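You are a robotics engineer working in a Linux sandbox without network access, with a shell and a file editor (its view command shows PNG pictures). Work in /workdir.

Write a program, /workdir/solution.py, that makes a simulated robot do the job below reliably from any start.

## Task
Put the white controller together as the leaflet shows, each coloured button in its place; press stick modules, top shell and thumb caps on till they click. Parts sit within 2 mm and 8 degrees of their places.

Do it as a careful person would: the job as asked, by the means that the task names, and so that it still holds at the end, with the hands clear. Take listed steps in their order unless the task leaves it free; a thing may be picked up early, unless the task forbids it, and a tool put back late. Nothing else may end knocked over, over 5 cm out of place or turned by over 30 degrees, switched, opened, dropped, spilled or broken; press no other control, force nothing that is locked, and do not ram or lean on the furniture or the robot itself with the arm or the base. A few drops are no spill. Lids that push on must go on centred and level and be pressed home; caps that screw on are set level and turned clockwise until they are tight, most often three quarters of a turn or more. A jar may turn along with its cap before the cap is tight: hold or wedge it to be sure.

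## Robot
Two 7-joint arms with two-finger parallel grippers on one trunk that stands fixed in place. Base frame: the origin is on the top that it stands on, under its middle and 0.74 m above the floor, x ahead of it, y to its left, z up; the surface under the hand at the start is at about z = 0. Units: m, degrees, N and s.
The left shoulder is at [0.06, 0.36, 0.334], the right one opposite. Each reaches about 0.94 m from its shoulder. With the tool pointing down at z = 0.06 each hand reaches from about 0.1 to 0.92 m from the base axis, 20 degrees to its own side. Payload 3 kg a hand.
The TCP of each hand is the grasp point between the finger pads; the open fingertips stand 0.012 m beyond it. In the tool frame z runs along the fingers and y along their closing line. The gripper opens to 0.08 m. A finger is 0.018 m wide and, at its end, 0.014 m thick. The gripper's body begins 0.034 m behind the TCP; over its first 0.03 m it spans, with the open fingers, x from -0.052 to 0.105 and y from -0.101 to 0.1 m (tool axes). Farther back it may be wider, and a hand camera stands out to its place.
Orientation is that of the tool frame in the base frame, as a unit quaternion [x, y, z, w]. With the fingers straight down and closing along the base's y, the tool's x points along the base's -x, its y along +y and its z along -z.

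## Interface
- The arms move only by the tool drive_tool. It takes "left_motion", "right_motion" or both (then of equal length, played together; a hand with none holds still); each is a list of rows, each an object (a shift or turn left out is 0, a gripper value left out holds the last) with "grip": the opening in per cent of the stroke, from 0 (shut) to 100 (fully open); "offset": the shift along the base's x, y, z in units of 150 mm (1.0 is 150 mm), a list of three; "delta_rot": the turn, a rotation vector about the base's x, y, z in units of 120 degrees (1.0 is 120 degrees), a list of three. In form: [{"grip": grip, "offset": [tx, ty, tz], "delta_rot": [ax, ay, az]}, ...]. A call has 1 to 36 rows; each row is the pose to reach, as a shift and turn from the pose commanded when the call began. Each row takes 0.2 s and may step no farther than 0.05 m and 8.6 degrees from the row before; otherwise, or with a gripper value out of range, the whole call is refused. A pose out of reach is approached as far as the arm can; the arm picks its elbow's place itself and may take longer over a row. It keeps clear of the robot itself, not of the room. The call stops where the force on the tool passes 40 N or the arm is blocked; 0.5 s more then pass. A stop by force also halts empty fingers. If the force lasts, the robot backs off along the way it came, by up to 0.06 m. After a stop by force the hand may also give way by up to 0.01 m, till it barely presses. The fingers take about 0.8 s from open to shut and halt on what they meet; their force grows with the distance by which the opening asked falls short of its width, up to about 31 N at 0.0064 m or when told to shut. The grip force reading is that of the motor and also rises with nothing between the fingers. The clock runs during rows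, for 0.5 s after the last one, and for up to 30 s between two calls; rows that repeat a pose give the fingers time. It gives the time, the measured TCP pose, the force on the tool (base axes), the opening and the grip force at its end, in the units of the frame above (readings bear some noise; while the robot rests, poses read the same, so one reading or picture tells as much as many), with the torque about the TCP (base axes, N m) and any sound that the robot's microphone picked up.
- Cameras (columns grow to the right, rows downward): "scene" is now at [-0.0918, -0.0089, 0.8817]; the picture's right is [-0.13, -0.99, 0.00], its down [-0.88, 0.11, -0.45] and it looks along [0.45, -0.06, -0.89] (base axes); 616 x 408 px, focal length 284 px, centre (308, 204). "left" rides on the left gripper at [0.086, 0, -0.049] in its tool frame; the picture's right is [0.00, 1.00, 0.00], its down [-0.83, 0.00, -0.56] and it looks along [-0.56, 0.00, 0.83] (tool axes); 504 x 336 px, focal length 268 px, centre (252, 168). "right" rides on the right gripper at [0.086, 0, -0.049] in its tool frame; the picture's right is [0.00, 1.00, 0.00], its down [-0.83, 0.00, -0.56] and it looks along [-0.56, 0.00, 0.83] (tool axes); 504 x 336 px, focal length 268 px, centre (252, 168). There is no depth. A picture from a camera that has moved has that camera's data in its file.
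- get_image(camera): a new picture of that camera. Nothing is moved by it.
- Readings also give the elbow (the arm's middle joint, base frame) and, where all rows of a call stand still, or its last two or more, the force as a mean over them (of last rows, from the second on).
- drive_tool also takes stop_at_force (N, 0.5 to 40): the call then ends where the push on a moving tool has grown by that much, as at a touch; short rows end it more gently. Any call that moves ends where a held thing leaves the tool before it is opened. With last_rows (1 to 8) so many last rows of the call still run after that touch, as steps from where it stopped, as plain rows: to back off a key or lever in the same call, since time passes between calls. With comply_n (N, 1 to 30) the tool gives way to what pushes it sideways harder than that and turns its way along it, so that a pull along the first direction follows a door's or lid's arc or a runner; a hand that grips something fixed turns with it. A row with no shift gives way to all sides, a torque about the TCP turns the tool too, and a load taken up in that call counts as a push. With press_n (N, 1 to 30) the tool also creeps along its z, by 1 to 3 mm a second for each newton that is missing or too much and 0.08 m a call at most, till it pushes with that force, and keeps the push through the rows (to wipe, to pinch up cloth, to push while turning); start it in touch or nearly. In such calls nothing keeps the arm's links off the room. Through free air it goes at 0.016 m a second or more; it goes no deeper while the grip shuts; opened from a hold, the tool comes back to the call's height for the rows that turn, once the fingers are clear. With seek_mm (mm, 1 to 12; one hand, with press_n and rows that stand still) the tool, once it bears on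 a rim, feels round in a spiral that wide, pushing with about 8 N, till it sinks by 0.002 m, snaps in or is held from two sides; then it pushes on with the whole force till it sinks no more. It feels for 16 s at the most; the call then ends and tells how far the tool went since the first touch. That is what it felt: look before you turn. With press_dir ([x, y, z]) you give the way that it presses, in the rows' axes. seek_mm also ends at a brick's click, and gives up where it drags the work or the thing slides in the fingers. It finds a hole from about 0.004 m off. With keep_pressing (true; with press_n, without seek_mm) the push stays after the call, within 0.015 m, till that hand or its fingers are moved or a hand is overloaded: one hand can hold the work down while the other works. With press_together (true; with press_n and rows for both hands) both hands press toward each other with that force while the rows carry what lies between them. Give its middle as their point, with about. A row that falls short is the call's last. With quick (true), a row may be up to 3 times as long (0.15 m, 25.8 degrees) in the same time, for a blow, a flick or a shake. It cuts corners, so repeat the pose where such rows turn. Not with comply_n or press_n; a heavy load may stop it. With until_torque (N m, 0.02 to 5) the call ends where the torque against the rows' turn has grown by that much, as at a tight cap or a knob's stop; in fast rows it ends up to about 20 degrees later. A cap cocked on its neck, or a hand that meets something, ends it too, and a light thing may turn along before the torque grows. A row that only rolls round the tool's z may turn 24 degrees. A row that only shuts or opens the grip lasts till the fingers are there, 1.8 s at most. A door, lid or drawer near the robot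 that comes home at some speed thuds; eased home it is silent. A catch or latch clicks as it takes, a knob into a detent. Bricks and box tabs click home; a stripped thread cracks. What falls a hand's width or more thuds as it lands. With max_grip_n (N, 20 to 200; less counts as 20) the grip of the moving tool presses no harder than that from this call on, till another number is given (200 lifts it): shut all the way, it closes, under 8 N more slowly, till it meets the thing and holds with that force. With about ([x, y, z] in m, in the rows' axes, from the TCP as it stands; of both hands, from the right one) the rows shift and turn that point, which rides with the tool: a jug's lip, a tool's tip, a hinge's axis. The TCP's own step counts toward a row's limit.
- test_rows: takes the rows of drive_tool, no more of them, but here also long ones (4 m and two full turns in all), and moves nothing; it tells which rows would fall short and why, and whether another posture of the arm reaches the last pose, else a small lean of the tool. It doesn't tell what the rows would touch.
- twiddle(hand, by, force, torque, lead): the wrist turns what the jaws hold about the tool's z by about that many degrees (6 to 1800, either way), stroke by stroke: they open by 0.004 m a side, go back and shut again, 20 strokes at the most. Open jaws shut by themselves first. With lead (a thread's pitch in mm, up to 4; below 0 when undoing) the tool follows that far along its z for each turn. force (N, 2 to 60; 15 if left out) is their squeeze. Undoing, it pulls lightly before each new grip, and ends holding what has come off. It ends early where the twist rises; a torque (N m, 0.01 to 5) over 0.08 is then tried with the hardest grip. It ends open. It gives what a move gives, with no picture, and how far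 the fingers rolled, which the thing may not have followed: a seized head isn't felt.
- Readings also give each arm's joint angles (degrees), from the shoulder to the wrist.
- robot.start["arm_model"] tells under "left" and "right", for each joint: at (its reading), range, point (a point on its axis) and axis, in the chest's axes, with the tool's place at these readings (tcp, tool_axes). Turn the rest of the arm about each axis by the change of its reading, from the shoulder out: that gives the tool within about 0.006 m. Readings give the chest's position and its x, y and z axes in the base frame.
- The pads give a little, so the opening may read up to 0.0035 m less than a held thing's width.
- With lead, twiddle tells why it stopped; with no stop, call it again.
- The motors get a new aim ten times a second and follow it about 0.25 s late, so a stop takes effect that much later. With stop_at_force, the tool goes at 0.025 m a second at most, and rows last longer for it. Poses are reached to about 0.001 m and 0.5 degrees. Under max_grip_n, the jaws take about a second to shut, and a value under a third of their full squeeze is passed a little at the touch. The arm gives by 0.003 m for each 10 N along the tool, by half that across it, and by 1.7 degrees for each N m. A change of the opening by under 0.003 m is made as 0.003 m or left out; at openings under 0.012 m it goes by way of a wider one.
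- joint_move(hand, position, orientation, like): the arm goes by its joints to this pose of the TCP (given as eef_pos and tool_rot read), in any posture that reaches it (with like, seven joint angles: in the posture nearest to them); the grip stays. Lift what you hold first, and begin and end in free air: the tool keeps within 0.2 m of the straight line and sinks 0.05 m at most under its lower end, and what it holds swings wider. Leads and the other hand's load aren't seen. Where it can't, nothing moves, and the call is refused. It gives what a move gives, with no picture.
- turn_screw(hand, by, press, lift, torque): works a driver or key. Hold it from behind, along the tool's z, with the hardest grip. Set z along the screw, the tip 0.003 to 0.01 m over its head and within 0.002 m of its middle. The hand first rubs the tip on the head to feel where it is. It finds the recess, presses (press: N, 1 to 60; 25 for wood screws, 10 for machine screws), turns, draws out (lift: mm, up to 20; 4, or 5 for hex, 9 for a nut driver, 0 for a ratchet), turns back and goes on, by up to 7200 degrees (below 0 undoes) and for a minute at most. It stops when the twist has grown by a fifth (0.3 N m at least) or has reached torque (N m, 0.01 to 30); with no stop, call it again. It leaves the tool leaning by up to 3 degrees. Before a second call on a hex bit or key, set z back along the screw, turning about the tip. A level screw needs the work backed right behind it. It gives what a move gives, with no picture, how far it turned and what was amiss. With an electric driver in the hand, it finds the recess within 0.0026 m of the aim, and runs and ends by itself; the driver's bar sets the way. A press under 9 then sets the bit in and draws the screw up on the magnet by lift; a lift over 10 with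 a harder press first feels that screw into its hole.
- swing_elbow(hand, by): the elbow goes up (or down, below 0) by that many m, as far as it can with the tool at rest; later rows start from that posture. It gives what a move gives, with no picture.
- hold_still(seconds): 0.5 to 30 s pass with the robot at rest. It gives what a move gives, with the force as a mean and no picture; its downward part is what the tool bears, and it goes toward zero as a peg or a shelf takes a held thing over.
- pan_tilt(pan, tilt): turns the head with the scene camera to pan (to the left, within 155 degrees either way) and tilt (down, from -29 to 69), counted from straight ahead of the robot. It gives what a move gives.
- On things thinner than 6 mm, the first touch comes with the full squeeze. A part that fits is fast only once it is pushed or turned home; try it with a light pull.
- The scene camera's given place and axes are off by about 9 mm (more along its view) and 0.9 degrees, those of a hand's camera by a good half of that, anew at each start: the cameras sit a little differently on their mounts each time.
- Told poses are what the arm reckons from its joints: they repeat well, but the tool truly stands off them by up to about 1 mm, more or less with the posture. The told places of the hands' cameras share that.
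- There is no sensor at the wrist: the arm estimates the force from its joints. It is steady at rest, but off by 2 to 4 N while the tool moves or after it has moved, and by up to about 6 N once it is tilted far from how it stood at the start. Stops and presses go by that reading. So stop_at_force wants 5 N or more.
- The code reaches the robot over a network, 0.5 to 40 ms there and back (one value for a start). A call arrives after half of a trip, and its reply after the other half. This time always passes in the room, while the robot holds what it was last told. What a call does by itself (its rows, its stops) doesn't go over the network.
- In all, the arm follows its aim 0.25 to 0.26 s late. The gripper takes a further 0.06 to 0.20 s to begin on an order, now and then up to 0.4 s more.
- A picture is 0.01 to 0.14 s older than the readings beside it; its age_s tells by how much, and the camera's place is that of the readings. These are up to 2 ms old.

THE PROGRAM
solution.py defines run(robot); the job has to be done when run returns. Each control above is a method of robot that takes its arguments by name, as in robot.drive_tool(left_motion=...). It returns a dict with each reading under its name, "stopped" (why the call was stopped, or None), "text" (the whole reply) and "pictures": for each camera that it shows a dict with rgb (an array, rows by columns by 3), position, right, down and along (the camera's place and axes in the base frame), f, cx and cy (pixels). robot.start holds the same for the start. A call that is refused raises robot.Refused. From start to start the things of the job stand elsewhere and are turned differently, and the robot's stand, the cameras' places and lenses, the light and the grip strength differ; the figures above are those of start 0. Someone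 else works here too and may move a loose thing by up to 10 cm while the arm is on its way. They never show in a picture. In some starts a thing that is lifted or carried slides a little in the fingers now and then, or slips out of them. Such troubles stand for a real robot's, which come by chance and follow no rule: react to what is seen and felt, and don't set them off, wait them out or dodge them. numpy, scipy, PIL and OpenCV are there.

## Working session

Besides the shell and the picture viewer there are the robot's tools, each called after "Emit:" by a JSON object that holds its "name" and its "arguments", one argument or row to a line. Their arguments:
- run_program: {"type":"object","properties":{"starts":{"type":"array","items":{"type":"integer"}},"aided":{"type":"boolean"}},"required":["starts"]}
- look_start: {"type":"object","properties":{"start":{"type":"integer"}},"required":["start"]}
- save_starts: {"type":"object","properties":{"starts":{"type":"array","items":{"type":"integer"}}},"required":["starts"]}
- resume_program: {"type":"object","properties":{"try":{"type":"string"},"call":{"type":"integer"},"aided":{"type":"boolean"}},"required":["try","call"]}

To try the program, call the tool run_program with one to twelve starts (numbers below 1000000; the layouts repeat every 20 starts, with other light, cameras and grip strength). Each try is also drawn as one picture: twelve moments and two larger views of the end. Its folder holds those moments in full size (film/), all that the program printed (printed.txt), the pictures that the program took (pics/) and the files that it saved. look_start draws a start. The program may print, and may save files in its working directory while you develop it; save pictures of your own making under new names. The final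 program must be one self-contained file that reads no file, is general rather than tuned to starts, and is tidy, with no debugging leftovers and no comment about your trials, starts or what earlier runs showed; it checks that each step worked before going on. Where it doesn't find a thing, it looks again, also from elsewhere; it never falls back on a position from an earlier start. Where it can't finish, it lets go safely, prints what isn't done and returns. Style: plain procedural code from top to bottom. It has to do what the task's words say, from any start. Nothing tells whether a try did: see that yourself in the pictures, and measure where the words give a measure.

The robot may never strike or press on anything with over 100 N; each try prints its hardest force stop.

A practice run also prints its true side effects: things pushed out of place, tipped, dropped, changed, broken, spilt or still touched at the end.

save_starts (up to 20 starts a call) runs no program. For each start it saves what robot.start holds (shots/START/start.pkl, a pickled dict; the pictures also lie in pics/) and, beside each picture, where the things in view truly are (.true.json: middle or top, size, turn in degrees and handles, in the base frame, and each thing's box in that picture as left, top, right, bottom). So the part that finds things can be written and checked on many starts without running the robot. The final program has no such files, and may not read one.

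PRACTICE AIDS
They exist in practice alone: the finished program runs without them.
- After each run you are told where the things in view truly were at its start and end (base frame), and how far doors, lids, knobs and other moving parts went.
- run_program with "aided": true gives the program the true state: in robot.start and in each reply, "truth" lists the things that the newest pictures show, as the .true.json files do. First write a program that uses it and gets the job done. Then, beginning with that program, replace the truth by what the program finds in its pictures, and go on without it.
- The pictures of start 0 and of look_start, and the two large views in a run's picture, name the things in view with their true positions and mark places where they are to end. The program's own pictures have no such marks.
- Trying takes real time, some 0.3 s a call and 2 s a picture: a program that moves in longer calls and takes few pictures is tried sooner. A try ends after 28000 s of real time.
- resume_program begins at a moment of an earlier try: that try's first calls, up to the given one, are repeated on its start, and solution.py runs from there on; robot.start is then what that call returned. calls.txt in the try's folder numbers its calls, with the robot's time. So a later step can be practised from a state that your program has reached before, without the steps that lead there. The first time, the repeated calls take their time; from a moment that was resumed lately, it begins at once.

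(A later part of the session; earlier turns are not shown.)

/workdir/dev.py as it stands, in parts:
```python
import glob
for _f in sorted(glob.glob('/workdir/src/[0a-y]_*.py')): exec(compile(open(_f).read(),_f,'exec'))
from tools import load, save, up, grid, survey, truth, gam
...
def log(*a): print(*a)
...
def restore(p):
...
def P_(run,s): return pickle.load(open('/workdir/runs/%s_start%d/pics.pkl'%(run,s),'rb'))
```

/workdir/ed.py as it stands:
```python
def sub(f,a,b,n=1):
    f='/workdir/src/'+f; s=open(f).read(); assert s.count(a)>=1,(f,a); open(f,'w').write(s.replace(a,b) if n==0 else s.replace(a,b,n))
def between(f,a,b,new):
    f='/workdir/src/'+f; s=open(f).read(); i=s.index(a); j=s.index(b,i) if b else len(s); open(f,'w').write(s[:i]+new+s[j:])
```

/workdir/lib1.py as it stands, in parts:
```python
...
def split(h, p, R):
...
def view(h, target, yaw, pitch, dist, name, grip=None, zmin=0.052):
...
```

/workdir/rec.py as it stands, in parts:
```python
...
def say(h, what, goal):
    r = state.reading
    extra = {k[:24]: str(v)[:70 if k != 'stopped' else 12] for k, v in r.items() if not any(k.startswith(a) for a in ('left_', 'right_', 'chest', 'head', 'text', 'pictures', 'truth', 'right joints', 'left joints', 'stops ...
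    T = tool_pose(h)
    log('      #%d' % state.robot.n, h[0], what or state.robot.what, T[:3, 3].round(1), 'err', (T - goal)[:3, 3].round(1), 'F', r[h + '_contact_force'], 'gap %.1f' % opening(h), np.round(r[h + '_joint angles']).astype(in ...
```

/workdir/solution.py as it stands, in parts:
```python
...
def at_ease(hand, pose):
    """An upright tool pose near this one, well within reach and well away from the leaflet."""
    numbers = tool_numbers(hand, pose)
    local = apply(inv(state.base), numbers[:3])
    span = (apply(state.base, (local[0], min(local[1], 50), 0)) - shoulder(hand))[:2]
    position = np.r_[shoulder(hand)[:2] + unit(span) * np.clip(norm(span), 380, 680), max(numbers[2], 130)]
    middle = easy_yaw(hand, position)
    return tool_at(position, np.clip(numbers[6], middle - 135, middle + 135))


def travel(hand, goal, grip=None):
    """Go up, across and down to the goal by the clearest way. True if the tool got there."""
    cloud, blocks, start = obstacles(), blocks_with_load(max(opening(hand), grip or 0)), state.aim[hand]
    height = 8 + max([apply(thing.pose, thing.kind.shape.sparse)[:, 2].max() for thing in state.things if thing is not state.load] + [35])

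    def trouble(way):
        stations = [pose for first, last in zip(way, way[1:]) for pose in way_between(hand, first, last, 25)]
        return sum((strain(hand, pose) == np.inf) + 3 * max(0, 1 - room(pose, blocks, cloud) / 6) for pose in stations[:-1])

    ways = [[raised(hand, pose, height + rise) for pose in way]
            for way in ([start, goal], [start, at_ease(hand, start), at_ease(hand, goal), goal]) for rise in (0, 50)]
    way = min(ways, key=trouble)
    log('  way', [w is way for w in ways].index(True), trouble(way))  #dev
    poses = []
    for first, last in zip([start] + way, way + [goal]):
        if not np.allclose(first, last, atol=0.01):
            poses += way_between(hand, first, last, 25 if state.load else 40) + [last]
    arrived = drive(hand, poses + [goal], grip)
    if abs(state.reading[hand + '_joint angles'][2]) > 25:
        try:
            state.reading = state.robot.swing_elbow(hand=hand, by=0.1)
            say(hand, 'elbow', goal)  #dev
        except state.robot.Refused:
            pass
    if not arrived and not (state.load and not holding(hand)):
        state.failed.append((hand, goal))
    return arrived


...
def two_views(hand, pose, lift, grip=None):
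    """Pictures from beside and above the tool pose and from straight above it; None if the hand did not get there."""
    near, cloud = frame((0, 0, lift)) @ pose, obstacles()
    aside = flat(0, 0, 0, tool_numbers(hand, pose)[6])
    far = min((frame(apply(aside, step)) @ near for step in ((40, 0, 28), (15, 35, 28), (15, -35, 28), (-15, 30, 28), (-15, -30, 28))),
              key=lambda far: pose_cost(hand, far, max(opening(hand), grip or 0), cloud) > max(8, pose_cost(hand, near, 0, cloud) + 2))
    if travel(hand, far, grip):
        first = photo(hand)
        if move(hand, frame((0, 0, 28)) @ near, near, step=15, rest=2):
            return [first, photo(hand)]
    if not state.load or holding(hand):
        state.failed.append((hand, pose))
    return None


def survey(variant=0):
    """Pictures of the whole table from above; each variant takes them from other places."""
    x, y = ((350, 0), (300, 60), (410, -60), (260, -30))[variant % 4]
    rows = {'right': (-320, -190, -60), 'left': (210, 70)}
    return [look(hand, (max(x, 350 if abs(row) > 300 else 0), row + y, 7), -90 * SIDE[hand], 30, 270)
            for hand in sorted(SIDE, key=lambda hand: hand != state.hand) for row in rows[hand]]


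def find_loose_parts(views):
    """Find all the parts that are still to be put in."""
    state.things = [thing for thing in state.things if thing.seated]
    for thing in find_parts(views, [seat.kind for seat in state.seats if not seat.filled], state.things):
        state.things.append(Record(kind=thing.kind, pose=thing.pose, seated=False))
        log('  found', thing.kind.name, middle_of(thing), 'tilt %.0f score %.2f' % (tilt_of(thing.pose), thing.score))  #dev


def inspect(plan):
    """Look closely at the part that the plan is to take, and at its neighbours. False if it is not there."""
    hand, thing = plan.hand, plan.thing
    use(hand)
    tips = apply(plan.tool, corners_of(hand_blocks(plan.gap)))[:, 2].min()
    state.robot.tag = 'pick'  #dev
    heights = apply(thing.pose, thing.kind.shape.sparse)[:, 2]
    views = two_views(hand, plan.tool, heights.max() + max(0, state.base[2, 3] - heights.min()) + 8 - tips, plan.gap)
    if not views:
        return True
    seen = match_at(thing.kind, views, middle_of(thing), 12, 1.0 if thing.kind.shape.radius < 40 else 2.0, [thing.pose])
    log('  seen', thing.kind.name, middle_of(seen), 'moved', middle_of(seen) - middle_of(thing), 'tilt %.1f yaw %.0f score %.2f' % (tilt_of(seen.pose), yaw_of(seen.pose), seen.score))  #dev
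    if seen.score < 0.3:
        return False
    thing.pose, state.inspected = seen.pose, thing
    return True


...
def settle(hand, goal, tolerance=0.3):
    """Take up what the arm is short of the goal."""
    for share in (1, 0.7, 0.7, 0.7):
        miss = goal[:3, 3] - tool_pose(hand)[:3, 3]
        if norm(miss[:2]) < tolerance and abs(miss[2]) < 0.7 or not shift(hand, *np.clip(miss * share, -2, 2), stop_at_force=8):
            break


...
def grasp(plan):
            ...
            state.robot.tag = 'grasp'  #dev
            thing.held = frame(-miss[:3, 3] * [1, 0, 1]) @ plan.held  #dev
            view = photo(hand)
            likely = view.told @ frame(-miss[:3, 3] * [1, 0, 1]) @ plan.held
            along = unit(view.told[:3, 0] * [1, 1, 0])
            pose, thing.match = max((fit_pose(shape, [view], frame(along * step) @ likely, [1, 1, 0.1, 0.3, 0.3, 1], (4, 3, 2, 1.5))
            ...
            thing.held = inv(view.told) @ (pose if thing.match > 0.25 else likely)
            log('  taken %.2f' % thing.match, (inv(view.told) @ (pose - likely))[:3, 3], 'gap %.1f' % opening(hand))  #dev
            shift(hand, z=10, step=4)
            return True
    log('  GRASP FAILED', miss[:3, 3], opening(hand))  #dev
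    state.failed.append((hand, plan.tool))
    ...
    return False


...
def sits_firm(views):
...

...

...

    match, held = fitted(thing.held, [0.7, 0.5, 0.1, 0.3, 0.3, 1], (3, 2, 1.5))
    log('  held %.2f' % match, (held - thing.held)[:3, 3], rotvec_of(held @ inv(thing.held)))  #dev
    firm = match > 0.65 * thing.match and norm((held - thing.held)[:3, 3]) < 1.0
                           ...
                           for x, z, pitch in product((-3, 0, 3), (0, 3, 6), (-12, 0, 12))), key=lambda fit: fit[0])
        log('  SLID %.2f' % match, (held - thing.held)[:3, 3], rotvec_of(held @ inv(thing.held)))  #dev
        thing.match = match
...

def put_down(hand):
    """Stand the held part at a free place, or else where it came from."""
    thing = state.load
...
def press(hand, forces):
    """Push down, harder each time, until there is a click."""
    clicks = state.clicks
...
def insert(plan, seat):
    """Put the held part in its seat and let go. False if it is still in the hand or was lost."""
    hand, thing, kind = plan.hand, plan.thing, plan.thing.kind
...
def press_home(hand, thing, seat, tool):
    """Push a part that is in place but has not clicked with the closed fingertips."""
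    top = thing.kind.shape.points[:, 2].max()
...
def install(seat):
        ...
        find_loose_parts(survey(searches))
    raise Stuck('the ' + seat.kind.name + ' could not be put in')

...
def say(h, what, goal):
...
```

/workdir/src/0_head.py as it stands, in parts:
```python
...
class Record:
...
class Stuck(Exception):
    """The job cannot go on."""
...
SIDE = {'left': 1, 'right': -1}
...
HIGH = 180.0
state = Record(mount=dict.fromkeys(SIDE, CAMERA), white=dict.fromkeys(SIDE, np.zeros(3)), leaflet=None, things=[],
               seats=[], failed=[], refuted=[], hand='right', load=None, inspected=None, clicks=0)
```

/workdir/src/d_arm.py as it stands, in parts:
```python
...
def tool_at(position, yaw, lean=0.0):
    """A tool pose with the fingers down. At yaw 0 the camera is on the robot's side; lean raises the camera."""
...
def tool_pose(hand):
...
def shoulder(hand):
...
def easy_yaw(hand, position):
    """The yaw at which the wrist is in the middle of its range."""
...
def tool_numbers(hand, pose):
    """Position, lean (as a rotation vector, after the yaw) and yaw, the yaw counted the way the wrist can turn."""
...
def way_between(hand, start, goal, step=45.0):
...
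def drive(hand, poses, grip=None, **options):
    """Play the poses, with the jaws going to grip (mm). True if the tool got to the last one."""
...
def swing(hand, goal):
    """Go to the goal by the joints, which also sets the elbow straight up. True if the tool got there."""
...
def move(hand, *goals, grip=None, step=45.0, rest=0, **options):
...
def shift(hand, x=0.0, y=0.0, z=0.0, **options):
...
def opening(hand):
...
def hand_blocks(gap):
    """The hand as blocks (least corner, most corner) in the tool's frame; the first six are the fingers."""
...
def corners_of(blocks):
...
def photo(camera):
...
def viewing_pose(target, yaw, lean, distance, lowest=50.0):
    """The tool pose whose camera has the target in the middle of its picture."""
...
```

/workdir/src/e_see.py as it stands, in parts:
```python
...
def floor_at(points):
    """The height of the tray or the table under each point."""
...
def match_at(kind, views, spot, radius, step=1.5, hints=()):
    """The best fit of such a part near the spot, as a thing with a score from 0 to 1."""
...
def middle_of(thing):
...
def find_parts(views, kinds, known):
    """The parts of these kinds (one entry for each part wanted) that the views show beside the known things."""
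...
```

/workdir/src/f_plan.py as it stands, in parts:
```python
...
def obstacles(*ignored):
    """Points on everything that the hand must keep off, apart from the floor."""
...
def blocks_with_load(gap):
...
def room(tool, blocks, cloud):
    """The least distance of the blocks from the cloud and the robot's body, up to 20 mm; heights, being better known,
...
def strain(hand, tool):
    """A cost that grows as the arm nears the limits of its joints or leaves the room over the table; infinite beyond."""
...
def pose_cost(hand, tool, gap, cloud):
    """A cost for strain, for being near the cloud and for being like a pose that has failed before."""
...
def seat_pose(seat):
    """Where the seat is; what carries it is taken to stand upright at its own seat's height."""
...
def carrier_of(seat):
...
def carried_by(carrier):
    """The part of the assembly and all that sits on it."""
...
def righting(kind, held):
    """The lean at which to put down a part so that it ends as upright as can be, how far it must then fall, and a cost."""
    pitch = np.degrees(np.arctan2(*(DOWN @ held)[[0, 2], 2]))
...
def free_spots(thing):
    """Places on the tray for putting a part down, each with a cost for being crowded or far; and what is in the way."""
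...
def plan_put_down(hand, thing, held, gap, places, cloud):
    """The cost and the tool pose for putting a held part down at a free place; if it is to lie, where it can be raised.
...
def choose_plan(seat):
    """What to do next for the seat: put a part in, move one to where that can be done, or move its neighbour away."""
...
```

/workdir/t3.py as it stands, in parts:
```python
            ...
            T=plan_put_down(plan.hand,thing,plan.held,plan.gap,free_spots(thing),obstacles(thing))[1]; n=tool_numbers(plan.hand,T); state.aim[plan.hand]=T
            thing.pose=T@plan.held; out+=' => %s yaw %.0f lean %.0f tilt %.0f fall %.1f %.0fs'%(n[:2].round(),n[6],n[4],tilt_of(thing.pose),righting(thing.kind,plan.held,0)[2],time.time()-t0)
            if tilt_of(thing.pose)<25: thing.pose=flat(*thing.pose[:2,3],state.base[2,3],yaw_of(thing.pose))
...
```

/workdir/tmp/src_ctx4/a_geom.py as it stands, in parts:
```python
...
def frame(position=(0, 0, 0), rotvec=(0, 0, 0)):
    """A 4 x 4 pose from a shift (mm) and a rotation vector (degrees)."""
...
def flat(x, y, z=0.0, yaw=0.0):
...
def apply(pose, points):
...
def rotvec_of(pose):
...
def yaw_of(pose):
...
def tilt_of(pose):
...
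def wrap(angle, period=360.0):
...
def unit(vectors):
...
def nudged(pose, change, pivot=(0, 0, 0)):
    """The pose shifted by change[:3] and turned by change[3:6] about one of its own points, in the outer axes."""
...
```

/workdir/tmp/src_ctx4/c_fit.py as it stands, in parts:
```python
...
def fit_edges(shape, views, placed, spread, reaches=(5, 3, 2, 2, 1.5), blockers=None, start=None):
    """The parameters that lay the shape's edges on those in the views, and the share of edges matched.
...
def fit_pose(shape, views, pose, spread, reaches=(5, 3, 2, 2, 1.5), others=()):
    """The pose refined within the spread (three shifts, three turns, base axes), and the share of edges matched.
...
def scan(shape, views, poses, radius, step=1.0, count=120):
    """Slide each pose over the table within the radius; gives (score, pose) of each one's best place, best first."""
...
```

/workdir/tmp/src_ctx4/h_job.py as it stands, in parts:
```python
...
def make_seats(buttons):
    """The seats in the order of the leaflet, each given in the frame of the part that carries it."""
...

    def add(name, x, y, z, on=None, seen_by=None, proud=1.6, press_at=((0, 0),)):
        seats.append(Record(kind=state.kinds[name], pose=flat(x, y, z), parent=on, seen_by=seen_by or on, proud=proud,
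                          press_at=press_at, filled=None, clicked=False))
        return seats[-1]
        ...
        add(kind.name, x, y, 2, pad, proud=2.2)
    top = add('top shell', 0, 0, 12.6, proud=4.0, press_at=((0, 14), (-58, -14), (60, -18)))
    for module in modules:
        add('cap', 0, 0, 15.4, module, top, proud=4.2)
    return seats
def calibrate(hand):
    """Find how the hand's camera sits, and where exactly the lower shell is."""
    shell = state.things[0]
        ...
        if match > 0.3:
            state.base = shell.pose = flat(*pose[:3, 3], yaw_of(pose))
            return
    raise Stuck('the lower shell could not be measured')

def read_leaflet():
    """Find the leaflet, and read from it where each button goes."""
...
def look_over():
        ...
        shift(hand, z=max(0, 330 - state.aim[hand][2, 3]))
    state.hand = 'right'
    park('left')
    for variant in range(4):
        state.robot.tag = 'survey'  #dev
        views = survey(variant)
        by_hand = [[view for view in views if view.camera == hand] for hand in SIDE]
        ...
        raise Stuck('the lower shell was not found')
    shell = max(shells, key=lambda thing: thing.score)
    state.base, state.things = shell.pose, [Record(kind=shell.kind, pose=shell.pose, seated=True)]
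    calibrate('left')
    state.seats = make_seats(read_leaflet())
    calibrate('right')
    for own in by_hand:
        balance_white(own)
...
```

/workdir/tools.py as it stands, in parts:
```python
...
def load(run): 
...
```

```bash
cd /workdir && sed -i 's/righting(thing.kind,plan.held,0)/righting(thing.kind,plan.held)/' t3.py && cat > src/g_act.py <<'E'
# ---------------------------------------------------------------- travelling and looking

def points_of(thing):
    return apply(thing.pose, thing.kind.shape.sparse)


def raised(hand, pose, height):
    lowest = apply(pose, corners_of(blocks_with_load(opening(hand))))[:, 2].min()
    return frame((0, 0, max(0, height - lowest))) @ pose


def at_ease(hand, pose, height):
    """An upright tool pose near this one, well within reach and well away from the leaflet."""
    numbers = tool_numbers(hand, pose)
    local = apply(inv(state.base), numbers[:3])
    span = (apply(state.base, (local[0], min(local[1], 50), 0)) - shoulder(hand))[:2]
    position = np.r_[shoulder(hand)[:2] + unit(span) * np.clip(norm(span), 380, 680), max(numbers[2], height)]
    middle = easy_yaw(hand, position)
    return tool_at(position, np.clip(numbers[6], middle - 135, middle + 135))


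def glide(hand, goal, grip):
    """Go up, across and down to the goal by the clearest way. True if the tool got there."""
    def trouble(way):
        stations = [pose for first, last in zip(way, way[1:]) for pose in way_between(hand, first, last, 25)]
        return sum((strain(hand, pose) == np.inf) + 3 * max(0, 1 - room(pose, blocks, cloud) / 6) for pose in stations[:-1])

    cloud, blocks, start = obstacles(), blocks_with_load(max(opening(hand), grip or 0)), state.aim[hand]
    height = 8 + max([points_of(thing)[:, 2].max() for thing in state.things if thing is not state.load] + [35])
    detour = [start, at_ease(hand, start, 130), at_ease(hand, goal, 130), goal]
    ways = [[raised(hand, pose, height + rise) for pose in way] for way in ([start, goal], detour) for rise in (0, 50)]
    way = min(ways, key=trouble)
    log('  way', [w is way for w in ways].index(True), trouble(way))  #dev
    poses = []
    for first, last in zip([start] + way, way + [goal]):
        if not np.allclose(first, last, atol=0.01):
            poses += way_between(hand, first, last, 25 if state.load else 40) + [last]
    return drive(hand, poses + [goal], grip)


def travel(hand, goal, grip=None):
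    """Go to the goal; an empty hand covers the high part of the way by the joints. True if the tool got there."""
    start = state.aim[hand]
    if not state.load and (max(start[2, 3], goal[2, 3]) > HIGH or abs(state.reading[hand + '_joint angles'][2]) > 25):
        if start[2, 3] > HIGH or glide(hand, at_ease(hand, start, HIGH + 20), grip):
            swing(hand, goal if goal[2, 3] > HIGH else at_ease(hand, goal, HIGH + 20))
    arrived = glide(hand, goal, grip)
    if not arrived and (not state.load or holding(hand)):
        state.failed.append((hand, goal))
    return arrived


def park(hand):
    travel(hand, tool_at((500, 420, 420) if hand == 'left' else (640, -270, 420), -45 * SIDE[hand]), 80)


def use(hand):
    if state.hand != hand:
        park(state.hand)
    state.hand = hand


def look(hand, target, yaw, lean, distance):
    use(hand)
    travel(hand, viewing_pose(target, yaw, lean, distance), 80)
    return photo(hand)


def two_views(hand, pose, lift, grip=None):
    """Pictures from beside and above the tool pose and from straight above it; None if the hand did not get there."""
    near, cloud, gap = frame((0, 0, lift)) @ pose, obstacles(), max(opening(hand), grip or 0)
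    steps = apply(flat(0, 0, 0, tool_numbers(hand, pose)[6]),
                  [(40, 0, 28), (15, 35, 28), (15, -35, 28), (-15, 30, 28), (-15, -30, 28), (0, 0, 40)])
    limit = max(8, pose_cost(hand, near, 0, cloud) + 2)
    far = min((frame(step) @ near for step in steps), key=lambda far: max(pose_cost(hand, far, gap, cloud), limit))
    if travel(hand, far, grip):
        first = photo(hand)
        if move(hand, frame((0, 0, 28)) @ near, near, step=15, rest=2):
            return [first, photo(hand)]
    if not state.load or holding(hand):
        state.failed.append((hand, pose))
    return None


def survey(variant):
    """Pictures of the whole table from above; each variant takes them from other places."""
    x, y = ((350, 0), (300, 60), (410, -60), (260, -30))[variant % 4]
    rows = {'right': (-320, -190, -60), 'left': (210, 70)}
    state.robot.tag = 'survey'  #dev
    return [look(hand, (max(x, 350 if abs(row) > 300 else 0), row + y, 7), -90 * SIDE[hand], 30, 270)
            for hand in sorted(SIDE, key=lambda hand: hand != state.hand) for row in rows[hand]]


def find_loose_parts(views):
    """Find all the parts that are still to be put in."""
    state.things, state.inspected = [thing for thing in state.things if thing.seated], None
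    for thing in find_parts(views, [seat.kind for seat in state.seats if not seat.filled], state.things):
        state.things.append(Record(kind=thing.kind, pose=thing.pose, seated=False))
        log('  found', thing.kind.name, middle_of(thing), 'tilt %.0f score %.2f' % (tilt_of(thing.pose), thing.score))  #dev


def inspect(plan):
    """Look closely at the part that the plan is to take. False if it is not there."""
    hand, thing, shape = plan.hand, plan.thing, plan.thing.kind.shape
    use(hand)
    state.inspected = None
    tips, heights = apply(plan.tool, corners_of(hand_blocks(plan.gap)))[:, 2].min(), points_of(thing)[:, 2]
    state.robot.tag = 'pick'  #dev
    views = two_views(hand, plan.tool, heights.max() + max(0, state.base[2, 3] - heights.min()) + 8 - tips, plan.gap)
    if not views:
        return True
    seen = match_at(thing.kind, views, middle_of(thing), 12, 1.0 if shape.radius < 40 else 2.0, [thing.pose])
    log('  seen', thing.kind.name, middle_of(seen), 'moved', middle_of(seen) - middle_of(thing), 'tilt %.1f yaw %.0f score %.2f' % (tilt_of(seen.pose), yaw_of(seen.pose), seen.score))  #dev
    if seen.score < 0.27:
        state.refuted.append(thing)
        return False
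    thing.pose, state.inspected = seen.pose, thing
    if tilt_of(seen.pose) < 0.1:
        pose = fit_pose(shape, views, seen.pose, [1, 1, 1.2, 0, 0, 2], (2, 1.5))[0]
        thing.pose = flat(*pose[:2, 3], seen.pose[2, 3], yaw_of(pose))
    return True


# ---------------------------------------------------------------- keeping track of the assembly

def fit_seated(thing, views, pose, spread):
    others = [other for other in state.things if (other.seated or other is state.load) and other is not thing]
    return fit_pose(thing.kind.shape, views, pose, spread, (3, 2, 1.5), others)


def carry_along(things, change):
    for thing in things:
        thing.pose = change @ thing.pose


def follow_assembly(views, radius):
    """Follow the assembly if it is clearly no longer where it was."""
    seated = [thing for thing in state.things if thing.seated]
    shell = [thing for thing in seated if thing.kind.name.endswith('shell')][-1]
    tries = [nudged(shell.pose, [0, 0, 0, 0, 0, yaw]) for yaw in np.linspace(-1, 1, 11) * radius / 3]
    guess = scan(shell.kind.shape, views, tries, radius, 1 + radius / 60)[0][1]
    pose, match = fit_seated(shell, views, guess, [1.5, 1.5, 1, 0, 0, 1.5])
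    stays = fit_seated(shell, views, shell.pose, [0.3, 0.3, 1, 0, 0, 0.1])[1]
    log('  assembly %.2f stays %.2f' % (match, stays), (pose - shell.pose)[:3, 3], '%.2f' % (yaw_of(pose) - yaw_of(shell.pose)))  #dev
    if match > max(0.3, 1.4 * stays):
        log('  ASSEMBLY MOVED')  #dev
        carry_along(seated, flat(*pose[:2, 3], shell.pose[2, 3], yaw_of(pose)) @ inv(shell.pose))


def realign(carrier, views):
    """Measure where a part of the assembly is, and blend that into what is known. Gives the shift that is left
    between the two, or None if the part is not seen."""
    gain, turn = (0.2, 0) if carrier is state.things[0] else (0.5, 0.7)
    pose, match = fit_seated(carrier, views, carrier.pose, [1.5, 1.5, 1, 0, 0, turn])
    change = np.r_[(pose - carrier.pose)[:2, 3], 0, 0, 0, wrap(yaw_of(pose) - yaw_of(carrier.pose))]
    log('  carrier', carrier.kind.name, '%.2f' % match, (pose - carrier.pose)[:3, 3], '%.2f' % change[5])  #dev
    if match < 0.25:
        return None
    carry_along(carried_by(carrier), nudged(carrier.pose, gain * change) @ inv(carrier.pose))
    return (pose - carrier.pose)[:3, 3]


# ---------------------------------------------------------------- handling

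def settle(hand, goal, tolerance=0.4):
    """Take up what the arm is short of the goal."""
    for share in (1, 0.7, 0.7):
        miss = goal[:3, 3] - tool_pose(hand)[:3, 3]
        if norm(miss[:2]) < tolerance and abs(miss[2]) < 0.8 or not shift(hand, *np.clip(miss * share, -2, 2), stop_at_force=8):
            break


def squeeze_for(width):
    return width - 8 if width > 18 else 0.0


def holding(hand):
    return opening(hand) > squeeze_for(state.load.width) + 1.5


def let_go(hand, gap):
    drive(hand, [state.aim[hand]] * 2, gap)
    state.load = None
    shift(hand, z=12, step=4)


def reach_down(plan):
    """Bring the open fingers down beside the part, beside a thin one until they touch the floor. True if they are there."""
    hand, tool = plan.hand, plan.tool
    elsewhere = norm(rotvec_of(inv(state.aim[hand]) @ tool)) > 8 or norm((state.aim[hand] - tool)[:2, 3]) > 4
    if elsewhere and not travel(hand, frame((0, 0, 30)) @ tool, plan.gap):
        return False
    move(hand, frame((0, 0, state.aim[hand][2, 3] - tool[2, 3])) @ tool, grip=plan.gap, rest=1)
    if move(hand, frame((0, 0, 5)) @ tool, step=5, stop_at_force=8):
        settle(hand, frame((0, 0, 5)) @ tool, 0.6)
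        shift(hand, z=-6.5 if plan.thing.kind.patch[2] < 4 else -5, step=1.7, stop_at_force=8)
    return norm((tool_pose(hand) - tool)[:3, 3]) < 2.7


def fit_held(views, held, spread, reaches):
    """The share of edges matched and the pose in the tool of the part in the hand."""
    def placed(values, view):
        return inv(state.mount[view.camera]) @ nudged(held, values, shape.middle)

    shape = state.load.kind.shape
    values, match = fit_edges(shape, views, placed, spread, reaches)
    return match, nudged(held, values, shape.middle)


def grasp(plan):
    """Take the part, see how it shows between the fingers and lift it a little. True if it is in the hand."""
    hand, thing = plan.hand, plan.thing
    state.inspected = None
    if reach_down(plan):
        miss = (inv(plan.tool) @ tool_pose(hand))[:3, 3]
        drive(hand, [state.aim[hand]] * 2, squeeze_for(plan.width))
        state.load, thing.width, thing.held = thing, plan.width, frame(-miss * [1, 0, 1]) @ plan.held
        if holding(hand) and opening(hand) < plan.width + 2:
            state.robot.tag = 'grasp'  #dev
            views = [photo(hand)]
            thing.match, thing.shown = max((fit_held(views, flat(x, 0) @ thing.held, [1, 0.5, 0.1, 0.3, 0.3, 1], (4, 3, 2, 1.5))
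                                            for x in (0, -1.5, 1.5)), key=lambda fit: fit[0])
            log('  taken %.2f' % thing.match, (thing.shown - thing.held)[:3, 3], 'gap %.1f' % opening(hand))  #dev
            if thing.match > 0.35 and norm((thing.shown - thing.held)[:3, 3]) > 2:
                thing.held = thing.shown
            shift(hand, z=10, step=4)
            return True
    log('  GRASP FAILED', (tool_pose(hand) - plan.tool)[:3, 3], opening(hand))  #dev
    state.failed.append((hand, plan.tool))
    let_go(hand, plan.gap)
    return False


def sits_firm(views):
    """True if the part shows in the fingers as it did before; otherwise its new place there is estimated."""
    thing = state.load
    match, shown = fit_held(views, thing.shown, [0.7, 0.5, 0.1, 0.3, 0.3, 1], (3, 2, 1.5))
    log('  held %.2f' % match, (shown - thing.shown)[:3, 3], rotvec_of(shown @ inv(thing.shown)))  #dev
    if match > 0.6 * thing.match and norm((shown - thing.shown)[:3, 3]) < 1.1:
        return True
    starts = [nudged(thing.shown, [x, 0, z, 0, pitch, 0]) for x, z, pitch in product((-3, 0, 3), (0, 3, 6), (-12, 0, 12))]
    thing.match, shown = max((fit_held(views, start, [2, 0.5, 1, 1, 6, 1], (6, 4, 3, 2, 1.5)) for start in starts),
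                             key=lambda fit: fit[0])
    log('  SLID %.2f' % thing.match, (shown - thing.shown)[:3, 3], rotvec_of(shown @ inv(thing.shown)))  #dev
    if thing.match > 0.25:
        thing.held = thing.shown = shown
    return False


def put_down(hand):
    """Stand the held part at a free place, or else where it came from."""
    thing = state.load
    for _ in range(3):
        tool = plan_put_down(hand, thing, thing.held, thing.width + 8, free_spots(thing), obstacles())[1]
        tool = thing.pose @ inv(thing.held) if tool is None else tool
        log('  put down', tool_numbers(hand, tool), 'tilt', tilt_of(tool @ thing.held))  #dev
        state.robot.tag = 'put'  #dev
        if travel(hand, frame((0, 0, 12)) @ tool) and sits_firm([photo(hand)]) or not holding(hand):
            break
    kept = holding(hand)
    if kept:
        points = apply(state.aim[hand], np.vstack([apply(thing.held, thing.kind.shape.sparse), corners_of(hand_blocks(0))]))
        shift(hand, z=(floor_at(points) - points[:, 2]).max() + 0.2, step=2, stop_at_force=7)
    thing.pose = tool_pose(hand) @ thing.held
    if tilt_of(thing.pose) < 25:
        thing.pose = flat(*thing.pose[:2, 3], floor_at(thing.pose[:3, 3]), yaw_of(thing.pose))
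    let_go(hand, thing.width + 8)
    shift(hand, z=15)
    return kept


def press(hand, forces):
    """Push down, harder each time, until there is a click."""
    clicks = state.clicks
    for force in forces:
        shift(hand, z=-3 - force / 3, step=1, stop_at_force=force)
        if state.clicks > clicks:
            return True
    return False


def push_in(hand, seat, goal):
    """Lower the held part into its seat, feeling for the way in if it meets a rim. True if it went down."""
    def height():
        return tool_pose(hand)[2, 3] - goal[2, 3]

    kind, clicks = seat.kind, state.clicks
    shift(hand, z=-height() - 3, step=0.8, stop_at_force=8)
    say(hand, 'touch', goal)  #dev
    if height() > seat.proud + kind.clicks / 2 and holding(hand):
        drive(hand, [state.aim[hand]] * 2, press_n=9, seek_mm=3)
        state.aim[hand] = tool_pose(hand)
        say(hand, 'sought', goal)  #dev
        log('  SEEK', (tool_pose(hand) - goal)[:3, 3], [v for k, v in state.reading.items() if 'seek' in k or 'felt' in k], state.reading['text'].split('head pan')[-1][15:400].replace('\n', ' | '))  #dev
    if kind.clicks and height() < seat.proud + 0.5 and holding(hand):
        seat.clicked = state.clicks > clicks or press(hand, (18, 26))
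    return seat.clicked or height() < seat.proud - kind.clicks / 2


def insert(plan, seat):
    """Put the held part in its seat and let go. False if it is still in the hand or was lost."""
    hand, thing, kind = plan.hand, plan.thing, plan.thing.kind
    state.robot.tag = 'hover'  #dev
    views = two_views(hand, seat_pose(seat) @ plan.turn @ inv(thing.held), kind.entry + 12)
    if not views or not holding(hand):
        return False
    follow_assembly(views, 12)
    if kind.name != 'cap' and realign(carrier_of(seat), views) is None:
        return False
    goal = seat_pose(seat) @ plan.turn @ inv(thing.held)
    if room(frame((0, 0, 1)) @ goal, hand_blocks(plan.width), obstacles()) < -1:
        return False
    goal = frame(getattr(state, 'inject', lambda: (0, 0, 0))()) @ goal  #dev
    for nudge in [(0, 0), (1.2, 0), (-1.2, 0), (0, 1.2), (0, -1.2)]:
        if not holding(hand) or not sits_firm(views):
            return False
        above = frame((*nudge, kind.entry + 1.5)) @ goal
        move(hand, above, step=6, stop_at_force=8)
        settle(hand, above)
        say(hand, 'above', above)  #dev
        if push_in(hand, seat, goal):
            thing.pose = seat_pose(seat) @ plan.turn
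            let_go(hand, plan.width + 5)
            return True
        shift(hand, z=goal[2, 3] + kind.entry + 3 - state.aim[hand][2, 3], step=3, rest=2)
        state.robot.tag = 'retry'  #dev
        views = [photo(hand)]
    return False


def check_seated(hand, thing, seat, tool):
    """Look at the part in its seat and note its pose. Gives that pose in the seat's frame, or None if it is not seen."""
    state.robot.tag = 'check'  #dev
    views = two_views(hand, tool, max(0, points_of(thing)[:, 2].max() + 20 - tool[2, 3]), 60)
    if not views:
        return None
    bias = realign(carrier_of(seat), views) if thing.kind.name not in ('top shell', 'cap') else None
    turn = round(yaw_of(inv(seat_pose(seat)) @ thing.pose) / thing.kind.period) * thing.kind.period
    home = frame((0, 0, 0) if bias is None else bias) @ seat_pose(seat) @ flat(0, 0, 0, turn)
    fits = [fit_seated(thing, views, frame((0, 0, z)) @ home, [1.5, 1.5, 1.5, 4, 4, 3]) for z in (0, 2.5)]
    pose, match = fits[fits[1][1] > 1.25 * fits[0][1]]
    off = inv(home) @ pose
    log('  CHECK', thing.kind.name, '%.2f' % match, off[:3, 3], rotvec_of(off), seat.clicked, '%.2f %.2f' % (fits[0][1], fits[1][1]))  #dev
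    thing.pose = seat_pose(seat) @ flat(0, 0, 0, turn) @ off
    return off if match > 0.22 else None


def press_home(hand, thing, seat, tool):
    """Push a part that is in place but has not clicked with the closed fingertips."""
    top = thing.kind.shape.points[:, 2].max()
    for x, y in seat.press_at:
        above = tool_at(apply(thing.pose, (x, y, top + 24)), tool_numbers(hand, tool)[6])
        if not seat.clicked and travel(hand, above, 0):
            shift(hand, z=-16, step=2, stop_at_force=8)
            seat.clicked = press(hand, (24, 33))
            shift(hand, z=12, step=4)


def confirm(hand, thing, seat):
    """True if the part that was put in has clicked or is seen to sit right; one yet to click is pressed home first."""
    tool, put = thing.pose @ inv(thing.held), inv(seat_pose(seat)) @ thing.pose
    off = None if seat.clicked else check_seated(hand, thing, seat, tool)
    if off is not None and seat.kind.clicks and norm(off[:2, 3]) < 2.5:
        press_home(hand, thing, seat, tool)
        off = None if seat.clicked else check_seated(hand, thing, seat, tool)
    if seat.clicked:
        thing.pose = seat_pose(seat) @ put
        return True
    if off is None or norm(off[:2, 3]) > 2.5 or off[2, 3] > (0.8 if seat.kind.clicks else 2) or tilt_of(off) > 7:
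        return False
    thing.pose = seat_pose(seat) @ put @ flat(*off[:2, 3] / 2, 0, yaw_of(off) / 2)
    return True


def carry_out(plan, seat):
    """Take the part and put it in its seat or down elsewhere. False if something went otherwise than planned."""
    hand, thing = plan.hand, plan.thing
    if not grasp(plan):
        return False
    if plan.turn is not None and insert(plan, seat):
        if confirm(hand, thing, seat):
            thing.seated, seat.filled = True, thing
        return True
    if holding(hand):
        return put_down(hand) and plan.turn is None
    log('  LOST')  #dev
    let_go(hand, plan.gap)
    return False


def install(seat):
    """Fetch a part of the seat's kind and put it in; after each mishap, look the whole table over again."""
    log('STEP', seat.kind.name, 't=%.0f' % state.reading['t'])  #dev
    mishaps = 0
    for _ in range(45):
        plan = choose_plan(seat)
        if plan: log('  plan', plan.thing.kind.name, plan.hand, 'direct' if plan.turn is not None else 'move', tool_numbers(plan.hand, plan.tool), plan.gap)  #dev
        if not plan: log('  NO PLAN')  #dev
        ready = plan and state.inspected is plan.thing and plan.hand == state.hand
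        if not plan or not (carry_out(plan, seat) if ready else inspect(plan)):
            mishaps += 1
            if mishaps > 8:
                break
            views = survey(mishaps)
            follow_assembly(views, 100)
            find_loose_parts(views)
        if seat.filled:
            return
    raise Stuck('the ' + seat.kind.name + ' could not be put in')
E
cat > /tmp/e2.py <<'E'
import sys; sys.path.insert(0,'/workdir')
from ed import *
sub('h_job.py',"""on=None, seen_by=None, proud=1.6, press_at=((0, 0),)):
        seats.append(Record(kind=state.kinds[name], pose=flat(x, y, z), parent=on, seen_by=seen_by or on, proud=proud,
                          press_at=press_at, filled=None, clicked=False))""","""on=None, proud=1.6, press_at=((0, 0),)):
        seats.append(Record(kind=state.kinds[name], pose=flat(x, y, z), parent=on, proud=proud, press_at=press_at,
                            filled=None, clicked=False))""")
sub('h_job.py',"    top = add('top shell'","    add('top shell'")
sub('h_job.py',"module, top, proud","module, proud")
sub('h_job.py',"""    state.hand = 'right'
""","")
sub('h_job.py',"""        state.robot.tag = 'survey'  #dev
""","")
sub('h_job.py',"""            state.base = shell.pose = flat(*pose[:3, 3], yaw_of(pose))
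            return
""","""            return flat(*pose[:3, 3], yaw_of(pose))
""")
sub('h_job.py','"""Find how the hand\'s camera sits, and where exactly the lower shell is."""','"""Find how the hand\'s camera sits; gives the lower shell\'s pose as measured by that."""')
sub('h_job.py',"""    shell = max(shells, key=lambda thing: thing.score)
    state.base, state.things = shell.pose, [Record(kind=shell.kind, pose=shell.pose, seated=True)]
    calibrate('left')
    state.seats = make_seats(read_leaflet())
    calibrate('right')
""","""    shell = Record(kind=shells[0].kind, pose=max(shells, key=lambda thing: thing.score).pose, seated=True)
    state.base, state.things = shell.pose, [shell]
    state.base = shell.pose = calibrate('left')
    state.seats = make_seats(read_leaflet())
    change = inv(shell.pose) @ calibrate('right')
    share = 0.5 if norm(change[:3, 3]) < 2.5 else 1
    state.base = shell.pose = shell.pose @ flat(*share * change[:3, 3], share * yaw_of(change))
""")
E
python /tmp/e2.py; cat > t15.py <<'E'
# follow_assembly offline test
from dev import *
import dev,sys
for run,s in (('019',8),('019',12),('018',15)):
    P=P_(run,s); H=[p for p in P if p['name']=='hover']; ref=[p for p in P if p['name']=='pick'][0]['things'][0][1]
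    for a,b in zip(H[::2],H[1::2]):
        out=''
        for d in (0,1,2,3,6,10):
            va=restore(a); vb=restore(b)
            seated=[t for t in state.things if t.seated]; carry_along(seated,ref@inv(state.things[0].pose))
            ang=np.random.rand()*6.28; carry_along(seated,frame((d*np.cos(ang),d*np.sin(ang),0)))
            L=[]; dev.log=lambda *x:L.append(x); t0=time.time()
            follow_assembly([va,vb],12)
            out+=' | %d:%s%.1f'%(d,'M' if len(L)>1 else '',norm((state.things[0].pose-ref)[:2,3]))
            if d==0: out+=L[0][0][10:]
        print(s,'%-14s'%state.load.kind.name,out,'%.1fs'%(time.time()-t0),flush=True)
E
python t15.py
```

```text
8 battery         | 0:0.0 0.54 stays 0.54 | 1:1.0 | 2:M0.1 | 3:M0.1 | 6:M0.1 | 10:M0.1 0.2s
8 motor           | 0:0.0 0.46 stays 0.46 | 1:1.0 | 2:M0.6 | 3:M0.6 | 6:M0.7 | 10:M0.6 0.2s
8 motor           | 0:0.0 0.58 stays 0.58 | 1:1.0 | 2:M0.4 | 3:M0.4 | 6:M0.4 | 10:M0.4 0.3s
8 board           | 0:0.0 0.13 stays 0.48 | 1:1.0 | 2:2.0 | 3:M2.9 | 6:6.0 | 10:10.0 0.3s
8 module          | 0:0.0 0.74 stays 0.74 | 1:1.0 | 2:M0.5 | 3:M0.5 | 6:M0.5 | 10:M0.5 0.4s
8 module          | 0:0.0 0.73 stays 0.72 | 1:1.0 | 2:M0.1 | 3:M0.1 | 6:M0.1 | 10:M0.1 0.4s
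8 direction pad   | 0:0.0 0.71 stays 0.71 | 1:M0.6 | 2:M0.6 | 3:M0.6 | 6:M0.6 | 10:M0.6 0.4s
8 button pad      | 0:0.0 0.72 stays 0.71 | 1:1.0 | 2:M0.7 | 3:M0.7 | 6:M0.7 | 10:M0.7 0.5s
8 teal button     | 0:0.0 0.67 stays 0.66 | 1:1.0 | 2:M0.4 | 3:M0.3 | 6:M0.4 | 10:M0.3 0.5s
8 yellow button   | 0:0.0 0.73 stays 0.71 | 1:M0.7 | 2:M0.7 | 3:M0.7 | 6:M0.7 | 10:M0.6 0.6s
8 purple button   | 0:0.0 0.56 stays 0.55 | 1:1.0 | 2:M0.9 | 3:M0.9 | 6:M0.9 | 10:M0.9 0.6s
8 orange button   | 0:0.0 0.60 stays 0.59 | 1:M0.8 | 2:M0.8 | 3:M0.8 | 6:M0.8 | 10:M0.8 0.6s
8 top shell       | 0:0.0 0.18 stays 0.64 | 1:1.0 | 2:2.0 | 3:M4.8 | 6:6.0 | 10:10.0 0.3s
8 cap             | 0:0.0 0.81 stays 0.81 | 1:1.0 | 2:M0.2 | 3:M0.2 | 6:M0.3 | 10:M0.2 0.4s
8 cap             | 0:0.0 0.80 stays 0.80 | 1:1.0 | 2:M0.3 | 3:M0.3 | 6:M0.3 | 10:M0.3 0.4s
12 battery         | 0:0.0 0.54 stays 0.54 | 1:1.0 | 2:M0.1 | 3:M0.1 | 6:M0.1 | 10:M0.1 0.2s
12 motor           | 0:0.0 0.52 stays 0.52 | 1:1.0 | 2:M0.4 | 3:M0.4 | 6:M0.4 | 10:M0.4 0.2s
12 motor           | 0:0.0 0.56 stays 0.56 | 1:1.0 | 2:M0.4 | 3:M0.4 | 6:M0.4 | 10:M0.4 0.3s
12 board           | 0:0.0 0.39 stays 0.49 | 1:1.0 | 2:M1.2 | 3:3.0 | 6:M6.3 | 10:M0.1 0.3s
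12 module          | 0:0.0 0.56 stays 0.55 | 1:1.0 | 2:M0.3 | 3:M0.3 | 6:M0.3 | 10:M0.3 0.4s
12 module          | 0:0.0 0.64 stays 0.63 | 1:M0.6 | 2:M0.6 | 3:M0.6 | 6:M0.7 | 10:M0.7 0.4s
12 direction pad   | 0:0.0 0.59 stays 0.58 | 1:M0.4 | 2:M0.4 | 3:M0.4 | 6:M0.4 | 10:M0.4 0.4s
12 button pad      | 0:0.0 0.61 stays 0.61 | 1:1.0 | 2:2.0 | 3:M0.0 | 6:M0.0 | 10:M0.1 0.4s
12 teal button     | 0:0.0 0.52 stays 0.50 | 1:1.0 | 2:M0.3 | 3:M0.2 | 6:M0.2 | 10:M0.3 0.5s
12 yellow button   | 0:0.0 0.60 stays 0.60 | 1:1.0 | 2:M0.6 | 3:M0.7 | 6:M0.6 | 10:M0.6 0.5s
12 purple button   | 0:0.0 0.54 stays 0.48 | 1:1.0 | 2:M1.1 | 3:M1.0 | 6:M1.1 | 10:M1.1 0.6s
12 orange button   | 0:0.0 0.55 stays 0.55 | 1:1.0 | 2:M0.9 | 3:M0.8 | 6:M0.8 | 10:M0.8 0.7s
12 top shell       | 0:M0.7 0.61 stays 0.19 | 1:M1.7 | 2:M0.7 | 3:M2.5 | 6:6.0 | 10:10.0 0.4s
12 cap             | 0:0.0 0.78 stays 0.78 | 1:1.0 | 2:M1.1 | 3:M1.1 | 6:M1.0 | 10:M1.0 0.3s
12 cap             | 0:0.0 0.78 stays 0.77 | 1:1.0 | 2:2.0 | 3:M1.2 | 6:M1.2 | 10:M1.3 0.4s
15 battery         | 0:0.0 0.58 stays 0.58 | 1:1.0 | 2:M0.2 | 3:M0.2 | 6:M0.2 | 10:M0.2 0.2s
15 motor           | 0:0.0 0.63 stays 0.63 | 1:1.0 | 2:M0.8 | 3:M0.7 | 6:M0.8 | 10:M0.8 0.2s
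15 motor           | 0:0.0 0.59 stays 0.59 | 1:1.0 | 2:M0.6 | 3:M0.6 | 6:M0.7 | 10:M0.7 0.3s
15 board           | 0:0.0 0.53 stays 0.53 | 1:1.0 | 2:M0.6 | 3:M1.1 | 6:M0.6 | 10:M0.6 0.2s
15 module          | 0:0.0 0.64 stays 0.63 | 1:1.0 | 2:M0.3 | 3:M0.3 | 6:M0.3 | 10:M0.4 0.3s
15 module          | 0:0.0 0.69 stays 0.69 | 1:M0.5 | 2:M0.5 | 3:3.0 | 6:M0.5 | 10:M0.5 0.3s
15 module          | 0:M1.3 0.72 stays 0.48 | 1:1.0 | 2:M1.3 | 3:M1.3 | 6:M1.4 | 10:M1.3 0.3s
15 direction pad   | 0:0.0 0.69 stays 0.68 | 1:1.0 | 2:2.0 | 3:M1.0 | 6:M1.1 | 10:M1.1 0.3s
15 button pad      | 0:0.0 0.70 stays 0.52 | 1:1.0 | 2:M1.1 | 3:M1.1 | 6:M1.1 | 10:M1.1 0.4s
15 teal button     | 0:0.0 0.33 stays 0.45 | 1:1.0 | 2:M0.6 | 3:M0.9 | 6:M1.1 | 10:M1.2 0.4s
15 yellow button   | 0:0.0 0.41 stays 0.54 | 1:M0.7 | 2:2.0 | 3:M0.6 | 6:M0.6 | 10:M0.6 0.4s
15 yellow button   | 0:0.0 0.70 stays 0.58 | 1:M0.9 | 2:M0.9 | 3:M0.9 | 6:M0.9 | 10:M0.9 0.5s
15 purple button   | 0:M1.4 0.66 stays 0.35 | 1:M1.4 | 2:M1.4 | 3:3.0 | 6:M1.4 | 10:M3.9 0.5s
15 orange button   | 0:M1.3 0.65 stays 0.35 | 1:M1.3 | 2:M1.3 | 3:M1.3 | 6:M1.3 | 10:M1.3 0.5s
15 top shell       | 0:0.0 0.36 stays 0.26 | 1:1.0 | 2:2.0 | 3:3.0 | 6:6.0 | 10:10.0 0.3s
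15 cap             | 0:0.0 0.77 stays 0.74 | 1:M1.4 | 2:M1.4 | 3:M1.4 | 6:M1.3 | 10:M1.4 0.3s
15 cap             | 0:0.0 0.79 stays 0.76 | 1:M1.2 | 2:M1.2 | 3:3.0 | 6:M1.1 | 10:M1.1 0.3s
```

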